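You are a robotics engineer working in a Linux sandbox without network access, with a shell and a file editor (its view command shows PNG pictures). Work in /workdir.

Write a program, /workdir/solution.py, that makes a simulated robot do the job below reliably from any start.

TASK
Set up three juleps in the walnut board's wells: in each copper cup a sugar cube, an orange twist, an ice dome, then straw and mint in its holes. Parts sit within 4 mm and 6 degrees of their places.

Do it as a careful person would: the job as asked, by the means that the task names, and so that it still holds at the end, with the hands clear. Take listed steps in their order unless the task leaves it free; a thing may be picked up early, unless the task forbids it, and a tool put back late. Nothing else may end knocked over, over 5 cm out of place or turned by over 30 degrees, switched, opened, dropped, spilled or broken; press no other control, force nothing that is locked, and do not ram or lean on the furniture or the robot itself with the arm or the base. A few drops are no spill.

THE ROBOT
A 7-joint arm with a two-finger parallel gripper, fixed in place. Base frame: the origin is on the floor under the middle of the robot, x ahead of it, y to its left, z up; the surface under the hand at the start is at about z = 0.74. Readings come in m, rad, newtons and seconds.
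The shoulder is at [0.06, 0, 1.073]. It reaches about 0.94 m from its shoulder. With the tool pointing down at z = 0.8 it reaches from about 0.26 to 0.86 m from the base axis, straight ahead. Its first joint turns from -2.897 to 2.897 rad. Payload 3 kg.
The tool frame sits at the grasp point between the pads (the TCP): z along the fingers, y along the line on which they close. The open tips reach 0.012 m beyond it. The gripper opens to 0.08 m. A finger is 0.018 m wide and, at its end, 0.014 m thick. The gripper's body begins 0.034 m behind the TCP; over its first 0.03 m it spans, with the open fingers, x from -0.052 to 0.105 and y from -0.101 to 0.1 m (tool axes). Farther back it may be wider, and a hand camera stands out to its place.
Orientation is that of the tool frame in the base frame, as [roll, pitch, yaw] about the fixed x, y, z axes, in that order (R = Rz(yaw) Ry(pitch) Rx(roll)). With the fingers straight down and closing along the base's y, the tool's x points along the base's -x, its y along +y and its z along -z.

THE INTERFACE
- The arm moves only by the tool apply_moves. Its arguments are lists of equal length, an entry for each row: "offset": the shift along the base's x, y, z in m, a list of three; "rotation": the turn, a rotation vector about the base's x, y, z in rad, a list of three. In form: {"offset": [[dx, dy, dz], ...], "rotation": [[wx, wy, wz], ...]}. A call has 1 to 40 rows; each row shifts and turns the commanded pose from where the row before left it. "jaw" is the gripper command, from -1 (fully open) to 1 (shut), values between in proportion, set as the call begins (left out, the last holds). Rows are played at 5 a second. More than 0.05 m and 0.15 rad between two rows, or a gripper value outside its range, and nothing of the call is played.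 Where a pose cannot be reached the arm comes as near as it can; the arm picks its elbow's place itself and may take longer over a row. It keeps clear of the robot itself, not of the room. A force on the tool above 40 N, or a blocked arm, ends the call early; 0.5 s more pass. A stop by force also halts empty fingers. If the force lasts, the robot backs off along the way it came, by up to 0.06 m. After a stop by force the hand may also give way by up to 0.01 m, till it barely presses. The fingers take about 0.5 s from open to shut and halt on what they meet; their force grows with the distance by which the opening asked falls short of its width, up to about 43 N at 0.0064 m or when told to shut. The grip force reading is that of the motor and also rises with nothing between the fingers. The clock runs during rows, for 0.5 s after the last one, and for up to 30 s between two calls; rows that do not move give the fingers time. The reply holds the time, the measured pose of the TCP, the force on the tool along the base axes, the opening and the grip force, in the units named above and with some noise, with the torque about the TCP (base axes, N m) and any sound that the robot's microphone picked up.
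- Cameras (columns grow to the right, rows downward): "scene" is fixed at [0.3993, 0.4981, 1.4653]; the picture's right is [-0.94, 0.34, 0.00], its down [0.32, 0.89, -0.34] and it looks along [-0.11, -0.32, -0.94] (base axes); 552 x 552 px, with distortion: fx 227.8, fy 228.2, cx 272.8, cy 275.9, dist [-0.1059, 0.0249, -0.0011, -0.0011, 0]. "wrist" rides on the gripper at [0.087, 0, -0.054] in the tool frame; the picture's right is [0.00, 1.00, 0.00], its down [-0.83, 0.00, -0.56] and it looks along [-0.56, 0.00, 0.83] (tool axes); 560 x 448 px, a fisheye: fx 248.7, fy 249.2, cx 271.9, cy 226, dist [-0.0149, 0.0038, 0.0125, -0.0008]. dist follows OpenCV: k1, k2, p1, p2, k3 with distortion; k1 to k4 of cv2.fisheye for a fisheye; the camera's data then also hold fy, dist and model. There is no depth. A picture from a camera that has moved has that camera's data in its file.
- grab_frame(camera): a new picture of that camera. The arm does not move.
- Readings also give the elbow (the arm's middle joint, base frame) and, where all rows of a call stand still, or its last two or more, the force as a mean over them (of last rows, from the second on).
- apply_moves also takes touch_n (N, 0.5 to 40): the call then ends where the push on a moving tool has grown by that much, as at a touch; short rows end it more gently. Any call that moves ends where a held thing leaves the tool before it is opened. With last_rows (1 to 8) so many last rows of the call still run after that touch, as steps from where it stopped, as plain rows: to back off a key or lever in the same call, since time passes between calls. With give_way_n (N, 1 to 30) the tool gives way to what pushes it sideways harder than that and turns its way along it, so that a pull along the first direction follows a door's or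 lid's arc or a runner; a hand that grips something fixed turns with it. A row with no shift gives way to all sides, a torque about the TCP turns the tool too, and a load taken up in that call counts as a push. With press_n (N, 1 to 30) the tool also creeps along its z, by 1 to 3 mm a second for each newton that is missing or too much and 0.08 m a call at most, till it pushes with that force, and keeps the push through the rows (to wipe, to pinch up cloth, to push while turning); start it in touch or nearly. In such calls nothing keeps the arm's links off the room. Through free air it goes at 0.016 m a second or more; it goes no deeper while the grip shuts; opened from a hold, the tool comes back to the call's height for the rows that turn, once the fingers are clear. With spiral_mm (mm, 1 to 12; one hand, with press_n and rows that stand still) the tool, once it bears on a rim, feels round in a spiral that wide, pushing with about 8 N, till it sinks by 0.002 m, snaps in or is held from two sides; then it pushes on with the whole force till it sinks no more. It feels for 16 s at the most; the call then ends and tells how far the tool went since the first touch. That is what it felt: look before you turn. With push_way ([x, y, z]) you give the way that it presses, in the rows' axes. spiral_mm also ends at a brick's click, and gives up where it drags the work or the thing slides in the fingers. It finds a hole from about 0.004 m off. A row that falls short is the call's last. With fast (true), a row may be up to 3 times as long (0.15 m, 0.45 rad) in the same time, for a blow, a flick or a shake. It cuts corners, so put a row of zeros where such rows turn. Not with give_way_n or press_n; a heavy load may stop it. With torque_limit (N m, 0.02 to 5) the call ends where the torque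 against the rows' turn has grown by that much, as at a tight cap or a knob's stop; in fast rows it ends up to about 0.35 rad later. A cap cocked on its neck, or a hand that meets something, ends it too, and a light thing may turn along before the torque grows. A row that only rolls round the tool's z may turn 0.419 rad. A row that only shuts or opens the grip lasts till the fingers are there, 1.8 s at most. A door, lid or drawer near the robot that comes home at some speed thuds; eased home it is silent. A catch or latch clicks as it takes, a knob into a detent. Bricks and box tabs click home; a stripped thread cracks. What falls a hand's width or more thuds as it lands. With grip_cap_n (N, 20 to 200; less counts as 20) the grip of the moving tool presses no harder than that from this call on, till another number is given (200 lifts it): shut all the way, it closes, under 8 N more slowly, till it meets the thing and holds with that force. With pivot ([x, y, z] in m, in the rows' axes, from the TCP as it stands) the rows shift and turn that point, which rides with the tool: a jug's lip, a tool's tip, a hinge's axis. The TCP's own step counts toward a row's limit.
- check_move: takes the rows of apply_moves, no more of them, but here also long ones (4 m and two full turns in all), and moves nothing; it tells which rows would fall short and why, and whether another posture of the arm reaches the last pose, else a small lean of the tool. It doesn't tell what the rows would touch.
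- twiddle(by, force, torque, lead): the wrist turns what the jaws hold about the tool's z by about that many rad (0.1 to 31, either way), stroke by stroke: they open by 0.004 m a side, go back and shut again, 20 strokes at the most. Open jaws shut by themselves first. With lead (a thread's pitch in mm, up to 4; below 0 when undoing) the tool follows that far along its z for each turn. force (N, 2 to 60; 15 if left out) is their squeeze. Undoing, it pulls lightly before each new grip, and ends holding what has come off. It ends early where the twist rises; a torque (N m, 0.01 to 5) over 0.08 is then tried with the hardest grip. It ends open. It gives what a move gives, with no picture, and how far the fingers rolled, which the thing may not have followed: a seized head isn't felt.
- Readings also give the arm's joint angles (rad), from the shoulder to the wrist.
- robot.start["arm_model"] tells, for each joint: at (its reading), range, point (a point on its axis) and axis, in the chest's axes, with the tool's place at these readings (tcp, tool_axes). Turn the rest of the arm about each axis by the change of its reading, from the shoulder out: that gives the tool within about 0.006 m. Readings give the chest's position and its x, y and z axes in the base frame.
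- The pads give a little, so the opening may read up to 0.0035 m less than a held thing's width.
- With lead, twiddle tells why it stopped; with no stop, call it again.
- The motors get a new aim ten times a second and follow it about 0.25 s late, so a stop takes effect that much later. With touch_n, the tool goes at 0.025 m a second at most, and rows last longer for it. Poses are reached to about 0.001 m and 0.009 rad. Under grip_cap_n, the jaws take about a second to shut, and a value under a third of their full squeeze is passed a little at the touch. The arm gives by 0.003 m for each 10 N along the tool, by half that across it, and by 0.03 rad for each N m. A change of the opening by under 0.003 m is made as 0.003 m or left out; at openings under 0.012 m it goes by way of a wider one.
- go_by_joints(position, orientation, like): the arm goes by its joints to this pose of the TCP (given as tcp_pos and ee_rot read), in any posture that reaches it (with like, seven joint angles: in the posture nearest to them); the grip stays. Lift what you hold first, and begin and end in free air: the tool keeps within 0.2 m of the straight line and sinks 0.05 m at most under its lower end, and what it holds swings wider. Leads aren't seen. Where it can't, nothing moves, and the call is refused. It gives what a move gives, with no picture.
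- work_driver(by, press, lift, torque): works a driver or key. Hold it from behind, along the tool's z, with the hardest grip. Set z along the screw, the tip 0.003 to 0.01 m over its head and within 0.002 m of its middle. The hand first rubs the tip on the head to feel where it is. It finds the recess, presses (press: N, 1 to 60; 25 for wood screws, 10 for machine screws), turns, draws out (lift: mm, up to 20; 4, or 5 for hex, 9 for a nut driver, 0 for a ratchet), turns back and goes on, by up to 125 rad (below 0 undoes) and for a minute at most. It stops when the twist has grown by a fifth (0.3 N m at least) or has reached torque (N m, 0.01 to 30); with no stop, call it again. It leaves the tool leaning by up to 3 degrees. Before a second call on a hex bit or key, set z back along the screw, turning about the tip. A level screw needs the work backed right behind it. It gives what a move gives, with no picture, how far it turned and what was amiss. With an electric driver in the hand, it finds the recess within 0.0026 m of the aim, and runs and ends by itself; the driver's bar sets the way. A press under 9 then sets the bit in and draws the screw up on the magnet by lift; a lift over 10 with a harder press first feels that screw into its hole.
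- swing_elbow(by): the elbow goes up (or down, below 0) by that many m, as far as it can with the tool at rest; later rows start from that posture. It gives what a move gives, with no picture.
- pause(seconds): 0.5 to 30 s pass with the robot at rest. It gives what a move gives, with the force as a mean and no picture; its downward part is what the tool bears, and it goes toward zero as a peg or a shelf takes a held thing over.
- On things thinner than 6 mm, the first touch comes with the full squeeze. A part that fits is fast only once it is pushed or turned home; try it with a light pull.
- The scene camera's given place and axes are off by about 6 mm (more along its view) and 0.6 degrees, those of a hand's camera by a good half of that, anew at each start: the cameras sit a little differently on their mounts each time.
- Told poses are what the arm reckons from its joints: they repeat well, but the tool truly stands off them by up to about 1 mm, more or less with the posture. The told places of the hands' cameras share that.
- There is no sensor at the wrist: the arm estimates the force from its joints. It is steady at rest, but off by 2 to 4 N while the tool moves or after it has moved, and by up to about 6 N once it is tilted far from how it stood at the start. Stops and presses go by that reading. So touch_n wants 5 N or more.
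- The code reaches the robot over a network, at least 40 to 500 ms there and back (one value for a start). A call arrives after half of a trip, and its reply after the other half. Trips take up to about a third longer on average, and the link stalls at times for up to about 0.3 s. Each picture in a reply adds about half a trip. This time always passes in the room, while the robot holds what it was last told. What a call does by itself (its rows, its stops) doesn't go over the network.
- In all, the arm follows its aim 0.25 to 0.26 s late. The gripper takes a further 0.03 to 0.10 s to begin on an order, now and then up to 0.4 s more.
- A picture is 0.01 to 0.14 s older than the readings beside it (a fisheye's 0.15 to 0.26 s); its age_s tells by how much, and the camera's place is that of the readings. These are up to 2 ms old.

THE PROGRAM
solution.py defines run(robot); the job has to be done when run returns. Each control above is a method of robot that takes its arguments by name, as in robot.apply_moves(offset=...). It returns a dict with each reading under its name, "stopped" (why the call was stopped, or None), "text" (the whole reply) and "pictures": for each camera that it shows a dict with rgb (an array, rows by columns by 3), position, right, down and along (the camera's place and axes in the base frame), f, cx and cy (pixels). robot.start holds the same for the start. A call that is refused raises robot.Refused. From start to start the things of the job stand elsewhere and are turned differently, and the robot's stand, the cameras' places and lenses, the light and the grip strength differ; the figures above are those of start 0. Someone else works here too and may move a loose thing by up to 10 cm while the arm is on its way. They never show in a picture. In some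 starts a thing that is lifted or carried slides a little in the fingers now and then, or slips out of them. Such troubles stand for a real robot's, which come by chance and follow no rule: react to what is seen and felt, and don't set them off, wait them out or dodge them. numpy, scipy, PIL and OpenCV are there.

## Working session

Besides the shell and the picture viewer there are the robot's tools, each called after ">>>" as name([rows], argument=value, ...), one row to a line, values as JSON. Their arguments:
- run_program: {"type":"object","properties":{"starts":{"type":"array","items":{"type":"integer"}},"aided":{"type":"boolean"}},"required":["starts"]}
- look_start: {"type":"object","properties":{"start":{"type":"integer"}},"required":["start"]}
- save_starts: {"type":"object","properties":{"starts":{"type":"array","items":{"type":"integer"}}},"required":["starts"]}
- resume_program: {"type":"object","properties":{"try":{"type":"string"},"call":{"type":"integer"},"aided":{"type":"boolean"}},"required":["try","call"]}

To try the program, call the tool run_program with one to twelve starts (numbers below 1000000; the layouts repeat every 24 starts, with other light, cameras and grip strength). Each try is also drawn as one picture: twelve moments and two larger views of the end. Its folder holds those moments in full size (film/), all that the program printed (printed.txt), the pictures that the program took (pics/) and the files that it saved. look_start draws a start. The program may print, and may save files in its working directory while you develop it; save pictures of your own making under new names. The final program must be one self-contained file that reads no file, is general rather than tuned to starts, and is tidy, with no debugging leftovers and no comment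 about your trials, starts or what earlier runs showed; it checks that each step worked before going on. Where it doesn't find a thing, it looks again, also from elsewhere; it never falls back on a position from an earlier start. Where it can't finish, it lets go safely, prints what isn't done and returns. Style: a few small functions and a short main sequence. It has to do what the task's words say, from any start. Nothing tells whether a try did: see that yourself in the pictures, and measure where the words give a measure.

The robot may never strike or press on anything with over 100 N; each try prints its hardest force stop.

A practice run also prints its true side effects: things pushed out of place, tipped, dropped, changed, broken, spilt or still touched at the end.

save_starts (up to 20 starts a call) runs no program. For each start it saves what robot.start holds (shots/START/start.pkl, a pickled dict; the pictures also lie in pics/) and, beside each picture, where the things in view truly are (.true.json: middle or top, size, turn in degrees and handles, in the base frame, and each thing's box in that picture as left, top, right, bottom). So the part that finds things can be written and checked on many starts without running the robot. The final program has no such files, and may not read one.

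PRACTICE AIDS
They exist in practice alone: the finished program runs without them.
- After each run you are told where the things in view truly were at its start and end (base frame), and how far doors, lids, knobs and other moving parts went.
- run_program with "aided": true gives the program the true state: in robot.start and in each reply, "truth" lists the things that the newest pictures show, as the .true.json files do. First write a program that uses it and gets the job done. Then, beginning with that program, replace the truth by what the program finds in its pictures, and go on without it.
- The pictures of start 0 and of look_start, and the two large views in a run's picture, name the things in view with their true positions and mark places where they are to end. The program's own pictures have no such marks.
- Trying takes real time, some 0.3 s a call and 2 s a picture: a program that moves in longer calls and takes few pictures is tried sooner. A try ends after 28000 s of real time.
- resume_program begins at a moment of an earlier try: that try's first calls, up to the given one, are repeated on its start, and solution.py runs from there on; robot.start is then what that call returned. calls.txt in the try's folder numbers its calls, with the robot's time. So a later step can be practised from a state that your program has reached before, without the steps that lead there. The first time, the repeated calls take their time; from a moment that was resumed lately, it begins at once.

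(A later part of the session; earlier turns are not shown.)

```bash
cd /workdir; cat src/f_stick.py src/g_room.py src/h_plan.py
```

```text
# ------------------------------------------------------------------ finding straws and stalks

def leaf(picture):
    return ramp(np.minimum(-1.5 * picture.red - 0.6 * picture.blue, -0.9 * picture.blue + 0.05), 0.08, 0.32)


def soot(picture):
    return ramp(picture.light, -0.6, -1.3) * ramp(picture.red, 0.3, 0.15)


def thin(layer):
    """What is left of a layer without its broad patches."""
    return cv2.morphologyEx(layer, cv2.MORPH_TOPHAT, cv2.getStructuringElement(cv2.MORPH_ELLIPSE, (19, 19)))


def agreed_points(pictures, layers, middle, reach):
    """Points in the room on which the marked pixels of several pictures agree."""
    rng, cloud, levels = np.random.default_rng(0), [], COUNTER + np.arange(0.001, 0.14, 0.002)
    wide = [cv2.dilate(layer, np.ones((2, 2))) for layer in layers]
    for picture, layer in zip(pictures, layers):
        smooth = cv2.GaussianBlur(layer, (0, 0), 1.5)
        crest = (smooth >= cv2.dilate(smooth, np.ones((1, 3)))) | (smooth >= cv2.dilate(smooth, np.ones((3, 1))))
        pixels = np.argwhere(crest & (layer > 0.5) & (picture.free > 0))[:, ::-1]
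        if len(pixels):
            ground = picture.on_level(pixels, COUNTER + 0.03)
            pixels = pixels[np.maximum(np.abs(ground - middle)[:, :2].max(1) - reach,
                                       np.linalg.norm(ground - picture.place, axis=1) - 0.5) < 0.03]
        if len(pixels):
            pixels = rng.permutation(pixels)[:700]
            rays = picture.rays(pixels)[:, None]
            points = picture.place + rays * (levels[:, None] - picture.place[2]) / rays[..., 2:]
            others = [k for k, other in enumerate(pictures) if other is not picture]
            support = blend([pictures[k] for k in others], [wide[k] for k in others], points)
            cloud.append(points[np.arange(len(points)), support.argmax(1)][support.max(1) > 0.45])
    return np.vstack(cloud + [np.zeros((0, 3))])


def straight_runs(cloud, most=8):
    """Stretches of a stick's length that a cloud covers well, as their middle and direction."""
    rng, runs, cloud = np.random.default_rng(0), [], thinned(cloud, 0.002)
    while len(cloud) > 10 and len(runs) < most:
        best = (0, None)
        for a in cloud[rng.integers(len(cloud), size=150)]:
            near = cloud[np.linalg.norm(cloud - a, axis=1) < 0.1] - a
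            ways = unit(rng.permutation(near[np.linalg.norm(near, axis=1) > 0.03])[:30])
            along = ways @ near.T
            close = (near ** 2).sum(1) - along ** 2 < 0.0025 ** 2
            for k in np.argsort(-close.sum(1))[:6]:
                covered = len(np.unique(np.round(along[k, close[k]] / 0.004)))
                if covered > best[0]:
                    best = (covered, near[close[k]] + a)
        if best[0] < 9:
            break
        middle = best[1].mean(0)
        way = np.linalg.svd(best[1] - middle, full_matrices=False)[2][0]
        runs.append((middle, way))
        along = (cloud - middle) @ way
        cloud = cloud[(np.linalg.norm(cloud - middle - np.outer(along, way), axis=1) > 0.007) | (abs(along) > 0.1)]
    return runs


def fit_line(pictures, layers, start, end, radius):
    """Fits a stretch of a stick to the stripes that it makes in the pictures; tells the share that was met."""
    share = 0.0
    for reach in (0.005, 0.003):
        way, steps = unit(end - start), np.linspace(0, 1, 24)[:, None]
        points, span, marks = start + steps * (end - start), np.arange(-40, 41) * (reach + 2 * radius) / 40, []
        stripe = np.where(np.abs(span) < radius, 1.0, -1.0)[np.abs(span) < 2 * radius]
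        for picture, layer in zip(pictures, layers):
            across = unit(np.cross(way, points - picture.place))
            pixels, weight = picture.view_of(points[:, None] + span[:, None] * across[:, None])
            slant = np.linalg.norm(np.cross(way, unit(points - picture.place)), axis=1)
            match = ndimage.correlate1d(picture.at(layer, pixels), 2 * stripe / len(stripe), mode="nearest")
            match[:, np.abs(span) > reach] = -1.0
            crest = np.maximum(match - 0.7 * match.max(1, keepdims=True), 0.0) + 1e-9
            spot = points + across * (crest @ span / crest.sum(1))[:, None]
            normal = unit(np.cross(way, spot - picture.place))
            marks.append(np.c_[steps, normal, (normal * spot).sum(1), weight.min(1) * slant ** 2, match.max(1)])
        marks = np.vstack(marks)
        step, normal, level = marks[:, :1], marks[:, 1:4], marks[:, 4]
        weight, clear = marks[:, 5] / (marks[:, 5].max() + 1e-9), ramp(marks[:, 6], 0.15, 0.45)
        rows = np.c_[(1 - step) * normal, step * normal]
        ends = prior = np.r_[start, end]
        for _ in range(8):
            gap = (rows @ ends - level) / 0.0006
            trust = weight * clear / (1 + gap ** 2)
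            ends = prior + np.linalg.solve((rows.T * trust) @ rows + 0.01 * np.eye(6), (rows.T * trust) @ (level - rows @ prior))
        start, end = ends[:3], ends[3:]
        share = (weight * clear * (np.abs(gap) < 2)).sum() / (weight.sum() + 1e-9)
    return start, end, share


def line_end(pictures, layers, guess, way, reach):
    """Where a stripe that runs along way stops, near the guess, and how sharply."""
    span = np.arange(-reach, reach, 0.0004)
    profile = blend(pictures, layers, guess + np.outer(span, way))
    drop = -ndimage.gaussian_filter1d(profile, 5.0, order=1, mode="nearest")
    return guess + span[drop.argmax()] * way, drop.max() * 12.5


def fit_mint(pictures, middle, way):
    """The stalk whose stem runs through middle."""
    layers, span = [leaf(p) for p in pictures], np.arange(-0.11, 0.11, 0.002)
    line = middle + np.outer(span, way)
    green = [ramp(-1.5 * p.red - 0.6 * p.blue, 0.12, 0.3) for p in pictures]
    bulk = ndimage.gaussian_filter1d(blend(pictures, green, line[:, None] + ring_round(way, 0.007)).mean(1), 2.5)
    core, options = blend(pictures, layers, line), []
    for side in (1, -1):
        behind = side * (span[:, None] - span)
        stem = (behind > 0.015) & (behind < CROWN)
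        score = np.minimum(bulk, 0.6) + 0.2 * bulk + (stem * (core - bulk)).sum(1) / 47
        options.append((score.max(), side, score.argmax()))
    _, side, at = max(options)
    low, high, share = fit_line(pictures, layers, line[at] - 0.1 * side * way, line[at] - 0.022 * side * way, STEM_RADIUS)
    way = unit(high - low)
    foot, sharp = line_end(pictures, layers, low - 0.011 * way, -way, 0.008)
    if sharp < 0.3:
        foot = low + (0.1 - CROWN) * way
    return Part(MINT, foot, bearing(way), way, quality=share * (bulk[at] > 0.3))


def find_mint(pictures, middle, reach):
    cloud = agreed_points(pictures, [thin(leaf(p)) for p in pictures], middle, reach + 0.06)
    return sure([fit_mint(pictures, *run) for run in straight_runs(cloud)], 0.42)


def fit_straw(pictures, middle, way):
    """The straw that runs through middle, measured from its upper end."""
    layers, way = [soot(p) for p in pictures], way * np.sign(way[2] + 1e-9)
    low, high, _ = fit_line(pictures, layers, middle - 0.025 * way, middle + 0.025 * way, STRAW_RADIUS)
    way = unit(high - low)
    line = (low + high) / 2 + np.outer(np.arange(-0.02, 0.11, 0.002), way)
    stripe = blend(pictures, layers, line) - blend(pictures, layers, line[:, None] + ring_round(way, 0.009)).mean(1)
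    top = line[np.argmax(np.cumsum(stripe - 0.25))]
    low, high, share = fit_line(pictures, layers, top - 0.08 * way, top - 0.008 * way, STRAW_RADIUS)
    way = unit(high - low)
    top, _ = line_end(pictures, layers, high + 0.008 * way, way, 0.012)
    foot = top - STICK * way
    if way[2] > 0.95 and abs(foot[2] - COUNTER - 0.012) < 0.014:
        return Part(STRAW, foot + (COUNTER + 0.006 - foot[2]) * way, way=way, quality=share)
    return Part(STRAW, foot, way=way, quality=0.0)


def find_straws(pictures, middle, reach):
    cloud = agreed_points(pictures, [thin(soot(p)) for p in pictures], middle, reach)
    return sure([fit_straw(pictures, *run) for run in straight_runs(cloud)], 0.6)


def stain(kind, picture):
    return leaf(picture) if kind is MINT else soot(picture)


def fit_planted(kind, pictures, seat):
    """The straw or stalk that stands in a dome's hole."""
    layers = [stain(kind, picture) for picture in pictures]
    rises = np.linspace(0.006, 0.034 if kind is MINT else 0.062, 8)[:, None]
    trials = np.stack(np.meshgrid(*[np.linspace(-1, 1, count) for count in (7, 7, 1, 13, 13, 1)]), -1).reshape(-1, 1, 6)
    lines = seat + HOLE_DEPTH * UP + trials[..., :3] * [0.0045, 0.0045, 0] + rises * (UP + trials[..., 3:] * [0.16, 0.16, 0])
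    line = lines[blend(pictures, [cv2.GaussianBlur(layer, (0, 0), 2) for layer in layers], lines).mean(1).argmax()]
    low, high, share = fit_line(pictures, layers, line[0], line[-1], kind.outline[0][1])
    way = unit(high - low)
    return Part(kind, low + way * (seat[2] - low[2]) / way[2], way=way, quality=share)


def fit_held(picture, kind, pose):
    """The straw or stalk that hangs from the fingers about at this pose, measured by its free end."""
    layers, radius = [stain(kind, picture)], kind.outline[0][1]
    length = pose.inverse()(picture.tool.p)[2]
    low, high, share = fit_line([picture], layers, pose(0.008 * UP), pose((length - 0.03) * UP), radius)
    way = unit(high - low)
    end, sharp = line_end([picture], layers, low - 0.008 * way, -way, 0.025)
    lens = picture.place + radius * unit(np.cross(way, np.cross(end - picture.place, way)))
    top, ray = high + 0.03 * way - lens, unit(end - picture.place)
    foot = lens + ray * (ray @ top + np.sqrt(max((ray @ top) ** 2 - top @ top + length ** 2, 0.0)))
    return hung(kind, pose, foot, lens + top, share * (sharp > 0.3))


def still_shows(picture, part):
    """Tells whether a picture from just over a part shows it where it is thought to be."""
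    kind = part.kind
    if kind in (STRAW, MINT):
        line = part.pose(np.outer(np.linspace(0.06, 0.115, 12), UP))
        return blend([picture], [cv2.dilate(stain(kind, picture), np.ones((7, 7)))], line).mean() > 0.5
    if part.way[2] < 0.9:
        return True
    seen, least = {CUP: lambda: (fit_cup([picture], part.pose(CUP_HEIGHT * UP)), 0.55),
                   DOME: lambda: (fit_dome([picture], part.pose(HOLE_HEIGHT * UP), part.yaw), 0.6),
                   CUBE: lambda: (fit_cube([picture], part.pose(CUBE_SIDE * UP)), 0.6),
                   TWIST: lambda: (fit_twist([picture], part.pose(TWIST_TOP * UP)), 0.35)}[kind]()
    return seen.quality > least and apart(seen.foot, part.foot) < 0.004


FINDERS = {BOARD.name: find_boards, CUP.name: find_cups, CUBE.name: find_cubes, TWIST.name: find_twists,
           DOME.name: find_domes, STRAW.name: find_straws, MINT.name: find_mint}


def find(kind, pictures, middle, reach, **where):
    """The things of a kind that the pictures show within reach of a place, the best seen first."""
    return [part for part in FINDERS[kind.name](pictures, middle, reach, **where) if apart(part.middle, middle) < reach]


# ------------------------------------------------------------------ what stands on the counter

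class Pair:
    """The heights that two pictures, taken side by side from one level, show by stereo."""
    CELL, LEVEL, RANGE = 0.0013, COUNTER - 0.012, 128

    def __init__(self, a, b):
        self.lens, base = a.place, apart(a.place, b.place)
        along = heading(bearing(b.place - a.place))
        self.axes = self.CELL * np.array([np.cross(UP, along), along])
        self.corner = at_height(a.place, self.LEVEL) - np.array([277, 231 + self.RANGE]) @ self.axes
        rows, columns = np.indices((554, 540 + self.RANGE), np.int16)
        plane = np.dstack([rows, columns]) @ np.float32(self.axes) + np.float32(self.corner)
        spots = [picture.pixels(plane) for picture in (a, b)]
        lift = np.uint8(np.clip(110 * np.sqrt(np.arange(256) / 50), 0, 255))
        left, right = (lift[picture.at(picture.rgb, at)] for picture, at in zip((a, b), spots))
        matcher = cv2.StereoSGBM_create(0, self.RANGE, 5, P1=300, P2=2400, disp12MaxDiff=1, uniquenessRatio=10,
                                        speckleWindowSize=60, speckleRange=2, mode=cv2.STEREO_SGBM_MODE_SGBM_3WAY)
        shift = np.float32(matcher.compute(left, right)) / 16
        free = [cv2.erode(p.at(p.free, at), np.ones((7, 7))) > 0 for p, at in zip((a, b), spots)]
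        known = (shift > 0) & free[0] & free[1][rows, np.clip(columns - np.int16(shift), 0, columns)]
        points = plane + (np.float32(self.lens) - plane) * (shift / (float(base / self.CELL) + shift))[..., None]
        self.rise = np.float16(np.where(known, points[..., 2] - COUNTER, np.nan))
        raised = points[..., 2] > COUNTER + 0.012
        self.points = thinned(np.vstack([points[::2, ::2][(known & raised)[::2, ::2]],
                                         points[::12, ::12][(known & ~raised)[::12, ::12]]]), 0.003)

    def gap(self, points):
        """How far below the points the surface is seen, along the lines of sight; nan where unknown."""
        spot = self.lens + (points - self.lens) * ((self.LEVEL - self.lens[2]) / (points[:, 2:] - self.lens[2]))
        cells = np.round(self.axes @ (spot - self.corner).T / self.CELL ** 2)
        return points[:, 2] - COUNTER - ndimage.map_coordinates(np.float32(self.rise), cells, order=0, cval=np.nan)


def surfaces(pictures):
    """Points on the counter and on what stands there, where the stereo pairs of a row of pictures agree."""
    pairs = [Pair(a, b) for a, b in zip(pictures, pictures[1:])
             if 0.03 < apart(a.place, b.place) < 0.12 and abs(a.place[2] - b.place[2]) < 0.004]
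    kept = []
    for points in np.array_split(thinned(np.vstack([pair.points for pair in pairs]), 0.003), 8):
        gaps = np.array([pair.gap(points) for pair in pairs])
        agree, through = (np.abs(gaps) < 0.005).sum(0), (gaps > 0.012).sum(0)
        kept.append(points[(agree >= 3) & (agree > 0.8 * through)])
    return np.vstack(kept)


def plain_marble(pictures, middle):
    """A map of where the counter shows bright and without colour."""
    return blend(pictures, (ramp(p.light, -0.75, -0.45) * ramp(np.hypot(p.red, p.blue), 0.2, 0.12) for p in pictures),
                 Grid(middle, Relief.REACH, 0.004).points(COUNTER))


def hand_skin(width):
    """Points on the fingers, the gripper's body, the camera and the wrist, in the tool frame."""
    boxes = [([-0.021, -0.102, -0.044], [0.021, 0.102, -0.034], 0.005),
             ([-0.032, -0.104, -0.1], [0.032, 0.104, -0.042], 0.006),
             ([-0.052, -0.021, -0.085], [0.11, 0.021, -0.041], 0.006)]
    for side in (-1, 1):
        for back, front, thick in ((0.002, FINGERTIP, 0.015), (-0.01, 0.002, 0.02), (-0.034, -0.01, 0.026)):
            boxes.append(([-PAD[0], side * width / 2, back], [PAD[0], side * (width / 2 + thick), front], 0.004))
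    wrist = [radius * circle(40) - back * UP for back, radius in zip(np.arange(0.1, 0.3, 0.01), [0.047] * 5 + [0.062] * 15)]
    return np.vstack([box_skin(*box) for box in boxes] + wrist)


class Relief:
    """The height of everything on the counter, to keep the hand and its load clear of it."""
    REACH = 0.8
    MARGINS = (0.0, 0.003, 0.006, 0.010, 0.016)
    FINES = (12.0, 3.0, 1.2, 0.5, 0.2)

    def __init__(self, points, plain, parts, middle, far):
        self.grid = Grid(middle, self.REACH, 0.002)
        self.counter = cv2.morphologyEx(self.drawn(points), cv2.MORPH_CLOSE, self.disc(0.02)) > 0
        self.counter &= cv2.resize(plain, self.counter.shape) > 0.5
        own = cv2.dilate(self.drawn(np.vstack([part.pose(skin(part.kind)) for part in parts])), self.disc(0.011))
        dish = self.drawn(np.array([part.pose(0.025 * UP) for part in parts if part.kind in (CUBE, TWIST)]).reshape(-1, 3))
        dish = cv2.dilate(dish, self.disc(0.05))
        self.taken = (dish > 0) | (own > COUNTER + 0.06)
        points = points[points[:, 2] > np.maximum(np.maximum(own + 0.015, dish), COUNTER + 0.018)[self.cells(points)]]
        area = self.patch_area(points)
        cards = points[((points - middle) @ far > 0.15) & (points[:, 2] > COUNTER + 0.045) & (area > 0.002)][::3]
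        self.fixed = self.drawn(points[area > 0.00012])
        for rise in np.arange(0, 0.22, 0.005):  # the tops of the leaning cards lie too near the camera for stereo
            higher = cards + rise * (UP + np.tan(np.radians(30)) * far)
            self.fixed = np.maximum(self.fixed, self.drawn(higher[higher[:, 2] < 1.01]))
        self.fixed = cv2.dilate(self.fixed, np.ones((2, 2)))
        self.stand(parts)

    def patch_area(self, points):
        """The area of the connected patch that each point belongs to. Tiny patches are noise."""
        patches = cv2.morphologyEx(np.uint8(self.drawn(points) > 0), cv2.MORPH_CLOSE, np.ones((3, 3)))
        labels = cv2.connectedComponents(patches)[1]
        return np.bincount(labels.ravel())[labels[self.cells(points)]] * self.grid.cell ** 2

    def disc(self, radius):
        size = 2 * int(np.ceil(radius / self.grid.cell)) + 1
        return cv2.getStructuringElement(cv2.MORPH_ELLIPSE, (size, size))

    def cells(self, points):
        cells = np.clip(np.round(self.grid.cells(points)).astype(int), 0, self.grid.size - 1)
        return cells[..., 1], cells[..., 0]

    def drawn(self, points):
        image = np.zeros((self.grid.size, self.grid.size), np.float32)
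        np.maximum.at(image, self.cells(points), points[:, 2].astype(np.float32))
        return image

    def stand(self, parts):
        """Takes these parts as standing among the fixed things."""
        heights = np.maximum(self.fixed, self.drawn(np.vstack([part.pose(skin(part.kind)) for part in parts])))
        self.ceilings = [cv2.dilate(heights, self.disc(margin)) + margin for margin in self.MARGINS]
        return self

    def fine(self, points):
        """A cost that grows as the points come near to anything, or to what stands above them."""
        if points[:, 2].min() < COUNTER + 0.001:
            return np.inf
        cells = self.cells(points)
        depths = [(ceiling[cells] - points[:, 2]).max() for ceiling in self.ceilings]
        return sum(fine * (0.3 + 0.7 * ramp(depth, 0, 0.015)) for fine, depth in zip(self.FINES, depths) if depth > 0)

    def open_spots(self):
        """Places on the bare counter, those with the most room round them first."""
        def room(blocked):
            return cv2.distanceTransform(np.uint8(~blocked), cv2.DIST_L2, 5) * self.grid.cell

        level = np.minimum(room(~self.counter), room(self.taken | (self.ceilings[0] > 0)))
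        return self.grid.peaks(np.minimum(level, 0.09) + 0.2 * np.minimum(room(self.ceilings[0] > COUNTER + 0.04), 0.2)
                               + 0.01 * level, 0.06, 0.02, COUNTER, most=60)

    def headroom(self, points):
        """How far the points have to be raised to pass over everything."""
        return (np.maximum(self.ceilings[-1][self.cells(points)], COUNTER + 0.03) - points[:, 2]).max()


# ------------------------------------------------------------------ choosing a grip

def tips(pose):
    """The corners of the fingertips, seen along the line on which they close."""
    return pose([[-PAD[0], 0, FINGERTIP], [PAD[0], 0, FINGERTIP]])


def grasp_on(kind, tilt, yaw):
    """The tool's pose in a part's frame. Leaves, and things taken aslant, are held nearer to the fingertips."""
    return Pose(kind.grip * UP, facing(yaw, tilt)).backed(0.004 * (kind is MINT or abs(tilt) > 0.5))


def crown_grasps(stalk):
    """Tool poses that take a lying stalk by its leaves from any side, with the fingers beside its stem."""
    crown, poses = stalk.pose(CROWN * UP), []
    for yaw in ALL_ROUND:
        across, along = -stalk.way @ heading(yaw), abs(stalk.way @ heading(yaw + np.pi / 2)) + 1e-6
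        aside = max(0.0, PAD[0] + 0.002 + (STEM_RADIUS - np.hypot(0.010 * along, 0.016 * across) * abs(across)) / along)
        for tilt in (0.0, 0.25, -0.25, 0.5, -0.5):
            pose = Pose(crown - np.sign(across) * aside * heading(yaw), facing(yaw, tilt))
            poses.append(pose.shifted(UP * (crown[2] - 0.011 - tips(pose)[:, 2].min())))
    return poses


def parting(kind):
    """The opening that lets go of a part."""
    return kind.opening if kind in (CUP, DOME, MINT) else kind.width + 0.005


def release_pose(kind, seat, grasp):
    """The tool's pose for letting go of a part over its seat, the fingertips just clear of the cup or the straw."""
    pose = seat @ grasp
    if kind in (CUP, STRAW) or (kind is MINT and abs(pose.R[:, 0] @ seat.R[:, 0]) > 0.99):
        return pose
    top = seat.p[2] + (STICK + 0.003 if kind is MINT else CUP_HEIGHT - kind.seat[2] + 0.0015)
    return pose.shifted(UP * (top - tips(pose)[:, 2].min()))


def sight_line(grasp):
    """Points between the camera and the foot of a held stick, in the tool frame."""
    return np.linspace(LENS, grasp.inverse()(0.03 * UP), 40)[:-4]


class Planner:
    """Weighs tool poses by the room round the hand and by the arm's reach."""
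    LIMIT = 11.0

    def __init__(self, joints, relief):
        self.joints, self.relief, self.shunned = joints, relief, []

    def cost(self, pose, hand):
        lean = np.arccos(np.clip(-pose.R[2, 2], -1, 1))
        if lean > 1.55:
            return np.inf
        failed = sum(np.linalg.norm(pose.p - other.p) < 0.012 and np.abs(pose.R - other.R).max() < 0.4
                     for other in self.shunned)
        return max(self.relief.fine(pose(hand)), self.relief.fine(pose.backed(0.04)(hand))) + 0.3 * lean ** 2 + 3 * failed

    def strain(self, pose, rise):
        """The cost of reaching a pose, and the same pose this much higher, with the arm."""
        postures = []
        for near in (pose, pose.backed(0.03), pose.shifted(rise * UP)):
            postures.append(self.joints.solve(near))
            if postures[-1] is None:
                return np.inf
        forearm = self.joints.forearm(postures[0])
        return self.relief.fine(forearm) + 0.3 * self.relief.fine(forearm - 0.03 * UP) + 2 * ramp(postures[0][3], 0.8, 0.5)

    def costs(self, poses, hand, rise=0.025, within=4.0):
        """The cost of each pose; those out of reach, and those much worse than the best, count as impossible."""
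        costs, best = np.array([self.cost(pose, hand) for pose in poses]), np.inf
        for k in np.argsort(costs):
            costs[k] += self.strain(poses[k], rise) if costs[k] < min(self.LIMIT, best + within) else np.inf
            best = min(best, costs[k])
        return np.where(costs < self.LIMIT, costs, np.inf)

    def best(self, poses, opening):
        """The least cost among the poses, and the pose that has it."""
        costs = self.costs(poses, hand_skin(opening), within=0.0)
        return costs.min(), poses[costs.argmin()]

    def grasp(self, part, seat, at_pick, at_seat):
        """The cost of the best way to take a part to its seat, the grasp, and the seat's turn that goes with it,
        given what else stands about at either end."""
        kind, best = part.kind, (np.inf, None, 0.0)
        yaws, rise = np.array(kind.sides), 0.07 if kind in (DOME, STRAW, MINT) else 0.025
        spin = np.abs(wrap(yaws[:, None] - yaws))
        alike = np.abs(wrap(spin, 2 * np.pi / kind.turns)) < 1e-6
        turning = np.where(alike, 0.0 if kind.turns == ROUND else 0.3 * (spin > 0.1), np.inf)
        picking, seating = self.among(at_pick), self.among(at_seat)
        for rank, tilt in enumerate(kind.tilts):
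            grasps = [grasp_on(kind, tilt, yaw) for yaw in yaws]
            if 0.15 * rank < best[0]:
                pick = picking.costs([part.pose @ grasp for grasp in grasps], hand_skin(kind.opening)) + 0.15 * rank
                if pick.min() < best[0]:
                    hand = np.vstack([hand_skin(parting(kind))] + [sight_line(grasps[0])] * (kind is MINT))
                    total = pick[:, None] + turning + seating.costs([release_pose(kind, seat, g) for g in grasps], hand, rise)
                    i, j = np.unravel_index(total.argmin(), total.shape)
                    best = min(best, (total[i, j], grasps[i], yaws[j] - yaws[i]), key=lambda option: option[0])
        return best

    def among(self, parts):
        """A planner for which these parts stand about."""
        planner = copy(self)
        planner.relief = copy(self.relief).stand(parts)
        return planner
```

```bash
cd /workdir; cat src/i_hand.py src/j_count.py
```

```text
# ------------------------------------------------------------------ moving, looking and gripping

class Trouble(Exception):
    """Something that keeps a step from going as planned."""


class Missing(Trouble):
    """A trouble that another go at the step wouldn't mend."""


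class Hand(Arm):
    """The arm with its camera and its load. It keeps clear of what its relief holds."""

    def __init__(self, robot):
        super().__init__(robot)
        self.mount, self.white, self.relief = np.zeros(6), None, None
        self.load = self.held = None
        self.sights, self.dice = [], np.random.default_rng(0)

    def shape(self):
        """Points on the hand and its load, in the tool frame."""
        load = [self.held(skin(self.load.kind, 0.004))] if self.load else []
        return np.vstack([hand_skin(self.width)] + load)

    def headroom(self, pose, shape):
        return self.relief.headroom(pose(shape)) if self.relief else 0.0

    def holds(self, kind):
        """A straw is held too lightly for the grip force to tell; the camera checks on that."""
        return abs(self.width - kind.width) < 0.004 and (self.squeeze > 3 or kind is STRAW)

    def check_load(self):
        if self.load and not self.holds(self.load.kind):
            raise Trouble(f"a {self.load.kind.name} slipped from the fingers")

    def go(self, *poses, **options):
        arrived = self.move(*poses, **options)
        self.check_load()
        if not arrived:
            raise Trouble("the arm was stopped on its way")

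    def within_reach(self, pose):
        """The pose, drawn towards the middle of the arm's range as far as it has to be."""
        way = heading(self.joints.azimuth(pose.p)) * np.sign(0.55 - apart(pose.p, self.joints.shoulder))
        nearer = (pose.shifted(pull * way) for pull in np.arange(0, 0.3, 0.015))
        return next((near for near in nearer if self.joints.solve(near) is not None), pose)

    def pass_over(self, goal):
        """Goes to a pose, over whatever stands in the way; tells whether the joints could follow."""
        shape, path = self.shape(), [self.aim] + self.steps(self.aim, goal, 0.015)
        rises, way = [self.headroom(pose, shape) for pose in path], []
        if max(rises) > 0.001:
            level = max(pose.p[2] + max(rise, 0.0) for pose, rise in zip(path, rises))
            way = [self.within_reach(Pose(at_height(end.p, level), end.R)) for end in (self.aim, self.aim, goal, goal)]
        arrived = self.move(*way, goal, goal, goal, goal)
        self.check_load()
        if self.stopped:
            raise Trouble("the arm met something on its way")
        return arrived

    def aloft(self, pose):
        """A pose like this one, high over the counter and at an easy reach."""
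        return self.within_reach(Pose(at_height(self.joints.shoulder, 1.09) + 0.47 * heading(self.joints.azimuth(pose.p)),
                                      pose.R))

    def travel(self, goal):
        """Goes to a pose; where the arm has wound itself up on the way, it unwinds high over the counter."""
        if self.pass_over(goal) and self.joints.swivel(self.q) < 0.5 and abs(self.q[0]) < 2.6:
            return
        if self.pass_over(self.aloft(self.aim)) or self.pose.p[2] > 0.97:
            self.by_joints(self.aloft(goal))
        if not self.pass_over(goal):
            raise Trouble("the arm couldn't get to a place")

    def frame(self):
        self.rest()
        self.check_load()
        data = self.robot.grab_frame(camera="wrist")["pictures"]["wrist"]
        self.sights.append((self.pose.R, told_axes(data)))
        return data, self.pose, self.width

    def snap(self):
        """A picture, with the tool's pose as the camera's data tell it, which is finer than the arm's reading."""
        data, pose, width = self.frame()
        tool = Pose(pose.p, told_axes(data).T @ tool_from_camera(self.sights)[0])
        return Picture(data, tool, width, self.mount, self.white)

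    def level(self, axes):
        """Rocks the wrist until it comes to rest along these axes, more exactly than it can be told to."""
        goal = Pose(self.aim.p, tool_from_camera(self.sights)[1] @ axes)
        for slack in np.linspace(0.0006, 0.0012, 300):
            if (np.linalg.norm(self.pose.R[:, 2] - goal.R[:, 2]) < slack + 0.0004
                    and np.linalg.norm(self.snap().tool.R[:, 2] - axes[:, 2]) < slack):
                return
            self.go(Pose(goal.p, turn(self.dice.uniform(-0.04, 0.04, 3)) @ goal.R), goal)

    def settle(self, goal, slack=0.0004):
        """Nudges the load until its foot stands over the goal's, making up for the play in the joints."""
        for allowed in np.linspace(slack, 2 * slack, 16):
            miss = goal.p - (self.pose @ self.held).p
            if np.hypot(*miss[:2]) < allowed:
                return
            self.go(self.aim.shifted(np.clip(0.8 * miss, -0.002, 0.002) * [1, 1, 0]))

    def viewpoint(self, lens, yaw, tilt):
        """The pose that takes the camera to a place, or as near as the arm and the things on the counter let it."""
        azimuth, shape = self.joints.azimuth(lens), self.shape()
        yaw = azimuth + np.clip(0.8 + wrap(yaw - azimuth - 0.8), -1.85, 3.45)
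        way = heading(azimuth) * np.sign(0.55 - apart(lens, self.joints.shoulder))
        for pull, lean in product(np.arange(0, 0.3, 0.02), (0.0, 0.15, 0.3)):
            R = turn(lean * np.cross(UP, way)) @ facing(yaw, tilt)
            pose = Pose(lens + pull * way - R @ LENS, R)
            pose = pose.shifted(UP * max(self.headroom(pose, shape), 0.0))
            if self.joints.solve(pose) is not None:
                return pose
        return self.aim

    def look(self, lens, yaw, tilt=0.0):
        self.travel(self.viewpoint(lens, yaw, tilt))
        return self.snap()

    def look_round(self, spot, yaw, height=0.16, spread=0.3):
        """Three pictures of a spot from above, facing along yaw unless another way gets nearer."""
        best = (np.inf, [])
        for aside in (0.0, 0.5 * np.pi, -0.5 * np.pi, np.pi):
            lenses = spot + height * (UP + spread * np.array([[-1.1, 1, 0], [-1.1, -1, 0], [0.4, 0, 0]])
                                      @ turn((yaw + aside) * UP).T)
            poses = [self.viewpoint(lens, yaw + aside, -0.15) for lens in lenses]
            miss = sum(2 * apart(pose(LENS), lens) + 0.5 * (pose(LENS) - lens)[2] for pose, lens in zip(poses, lenses))
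            best = min(best, (miss + 0.01 * abs(aside), poses), key=lambda option: option[0])
            if best[0] < 0.03:
                break
        pictures = []
        for pose in best[1]:
            self.travel(pose)
            pictures.append(self.snap())
        return pictures

    def firmness(self):
        """The grip force, as the mean of a few readings."""
        readings = []
        for _ in range(4):
            self.play(self.aim)
            readings.append(self.squeeze)
        return np.mean(readings)

    def pinch_lightly(self, kind):
        """The jaws stop only roughly where asked, and would crush a straw if asked for less than its width.
        So they close to about that width until they happen to bite, and the bite lasts through a small lift."""
        here = self.aim
        for spare in np.r_[np.linspace(0.0004, 0.0001, 30), np.linspace(0.0001, 0.0, 15)]:
            self.open(kind.pinch + spare, rows=5)
            if self.squeeze > 0.9 and self.firmness() > 1.3:
                self.go(here.shifted(0.004 * UP))
                if self.firmness() > 1.1:
                    self.go(here)
                    return True
                self.go(here)
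            elif self.width < kind.width - 0.0008:
                return False
            self.open(kind.opening - 0.003)
        return False

    def grip(self, part, grasp):
        """Closes on a part and works out how it sits between the pads."""
        if part.kind is STRAW:
            caught = self.pinch_lightly(STRAW)
        else:
            self.open(part.kind.pinch)
            self.go(self.aim)
            caught = self.holds(part.kind)
        if not caught:
            raise Trouble(f"the fingers missed a {part.kind.name}")
        off = self.snap().tool.inverse() @ part.pose @ grasp
        self.load = part
        self.held = Pose(off.p * [1, 0, 1], turn(turn_vector(off.R) * [0, 1, 0])) @ grasp.inverse()

    def release(self):
        """Lets go, and draws the fingers back. A stalk is first loosened, so that it can't fall sideways."""
        part, self.load = self.load, None
        part.pose = self.pose @ self.held
        if part.kind is MINT:
            self.open(self.width + 0.0012, rows=4)
        self.open(parting(part.kind))
        self.go(self.aim, self.aim.backed(0.04), stride=0.015)


# ------------------------------------------------------------------ knowing the counter

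class Counter:
    """The board, the parts that lie loose, and those that have been put in their places."""

    def __init__(self, hand, middle, far):
        self.hand, self.middle, self.far = hand, middle, far
        self.board, self.loose, self.placed = None, [], [{}, {}, {}]
        self.planner = None

    def things(self, *but):
        placed = [part for well in self.placed for part in well.values()]
        return [part for part in [self.board, *self.loose, *placed] if part not in but]

    def refresh(self):
        self.hand.relief.stand(self.things(self.hand.load))

    def host(self, kind, well):
        """What carries a part of this kind, or None while that is missing."""
        return self.board if kind is CUP else self.placed[well].get(DOME if kind in (STRAW, MINT) else CUP)

    def seat(self, kind, well):
        host = self.host(kind, well)
        axes = turn((host if host.kind is DOME else self.board).yaw * UP)
        return Pose(host.foot + axes @ (np.array(kind.seat) + [(kind is CUP) * (well - 1) * WELL_PITCH, 0, 0]), axes)

    def plan(self, part, seat, host=None):
        """The cost of taking a part to a seat, the grasp, and the turn of the seat that goes with it."""
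        open_host = host if part.kind in (CUBE, TWIST, DOME) else None
        return self.planner.grasp(part, seat, self.things(part), self.things(part, open_host))

    def choose(self, poses, part):
        """The cost of the best of the tool's poses at a part, and that pose."""
        return self.planner.among(self.things(part)).best(poses, part.kind.opening)

    def note(self, kind, pictures, middle, reach):
        """Replaces what was known of a kind's loose parts round a place by what the pictures show."""
        placed = [well[kind] for well in self.placed if kind in well]
        kept = [part for part in self.loose if part.kind is kind and apart(part.middle, middle) >= reach]
        seen = [part.face(self.far - np.pi / 2) if kind in (CUBE, TWIST, DOME) else part
                for part in find(kind, pictures, middle, reach)
                if all(np.linalg.norm(part.middle - other.middle) > 0.015 for other in placed + kept)]
        self.loose = [part for part in self.loose if part.kind is not kind] + (seen + kept)[:3 - len(placed)]

    def look_about(self, kind, spot):
        """Looks for the loose parts of a kind round a place where one has got to."""
        self.hand.open(0.06)
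        pictures = self.hand.look_round(at_height(spot, COUNTER), self.hand.joints.split(self.hand.aim)[1], 0.28)
        self.note(kind, pictures, spot, 0.17)
        self.refresh()

    def sweep(self, shift=0.0):
        """Pictures of the whole working area, taken in rows."""
        far, left = heading(self.far), heading(self.far + np.pi / 2)
        rows = ((-0.21, np.linspace(0.32, -0.38, 11), 0.0), (-0.03, np.linspace(-0.38, 0.32, 11), 0.0),
                (0.1, np.linspace(0.26, -0.3, 9), np.pi))
        return [self.hand.look(self.middle + (depth + shift + 0.02 * (-1) ** k) * far + side * left + 1.07 * UP,
                               self.far + yaw, -0.25)
                for depth, sides, yaw in rows for k, side in enumerate(sides)]

    def search(self, kinds, pictures):
        for kind in kinds:
            self.note(kind, pictures, self.middle - 0.1 * heading(self.far) - 0.03 * heading(self.far + np.pi / 2), 0.45)


def overview(hand, shift):
    """Frames from high over the counter, all round the front of the robot."""
    frames = []
    for azimuth, radius, yaw in ((-0.1, 0.42, 0), (0.15, 0.55, 0.7), (0.4, 0.45, 0), (0.6, 0.58, -0.7),
                                 (0.85, 0.45, 0), (1.05, 0.58, 0.7), (1.35, 0.45, 0)):
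        lens = at_height(hand.joints.shoulder, 1.14) + (radius + shift) * heading(azimuth)
        hand.travel(hand.viewpoint(lens, azimuth + yaw, -0.15))
        frames.append(hand.frame())
    return frames


def survey(hand):
    """Measures the camera's mount, then finds the parts and all that stands round them."""
    for shift in (0.0, 0.06, -0.05):
        frames = overview(hand, shift)
        hand.white = white_of([frame[0] for frame in frames])
        pictures = [Picture(*frame, hand.mount, hand.white) for frame in frames]
        hand.mount = calibrate(pictures)
        domes = np.array([dome.foot for dome in find(DOME, pictures, np.array([0.45, 0.3, 0.0]), 0.55)[:3]])
        if len(domes) >= 2:
            break
    else:
        raise Trouble("the ice domes are nowhere to be seen")
    middle = at_height(domes.mean(0), 0.0)
    row = np.linalg.svd((domes - domes.mean(0))[:, :2])[2][0]
    counter = Counter(hand, middle, bearing(middle) + wrap(bearing(row) + np.pi / 2 - bearing(middle), np.pi))
    for shift in (0.0, -0.05):
        pictures = counter.sweep(shift)
        boards = find(BOARD, pictures, middle - 0.12 * heading(counter.far), 0.4)
        if boards:
            break
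    else:
        raise Trouble("the board is nowhere to be seen")
    counter.board = boards[0].face(counter.far - np.pi / 2)
    counter.search(KINDS[1:], pictures)
    hand.relief = Relief(surfaces(pictures), plain_marble(pictures, middle), counter.things(), middle,
                         heading(counter.far))
    counter.planner = Planner(hand.joints, hand.relief)
    return counter
```

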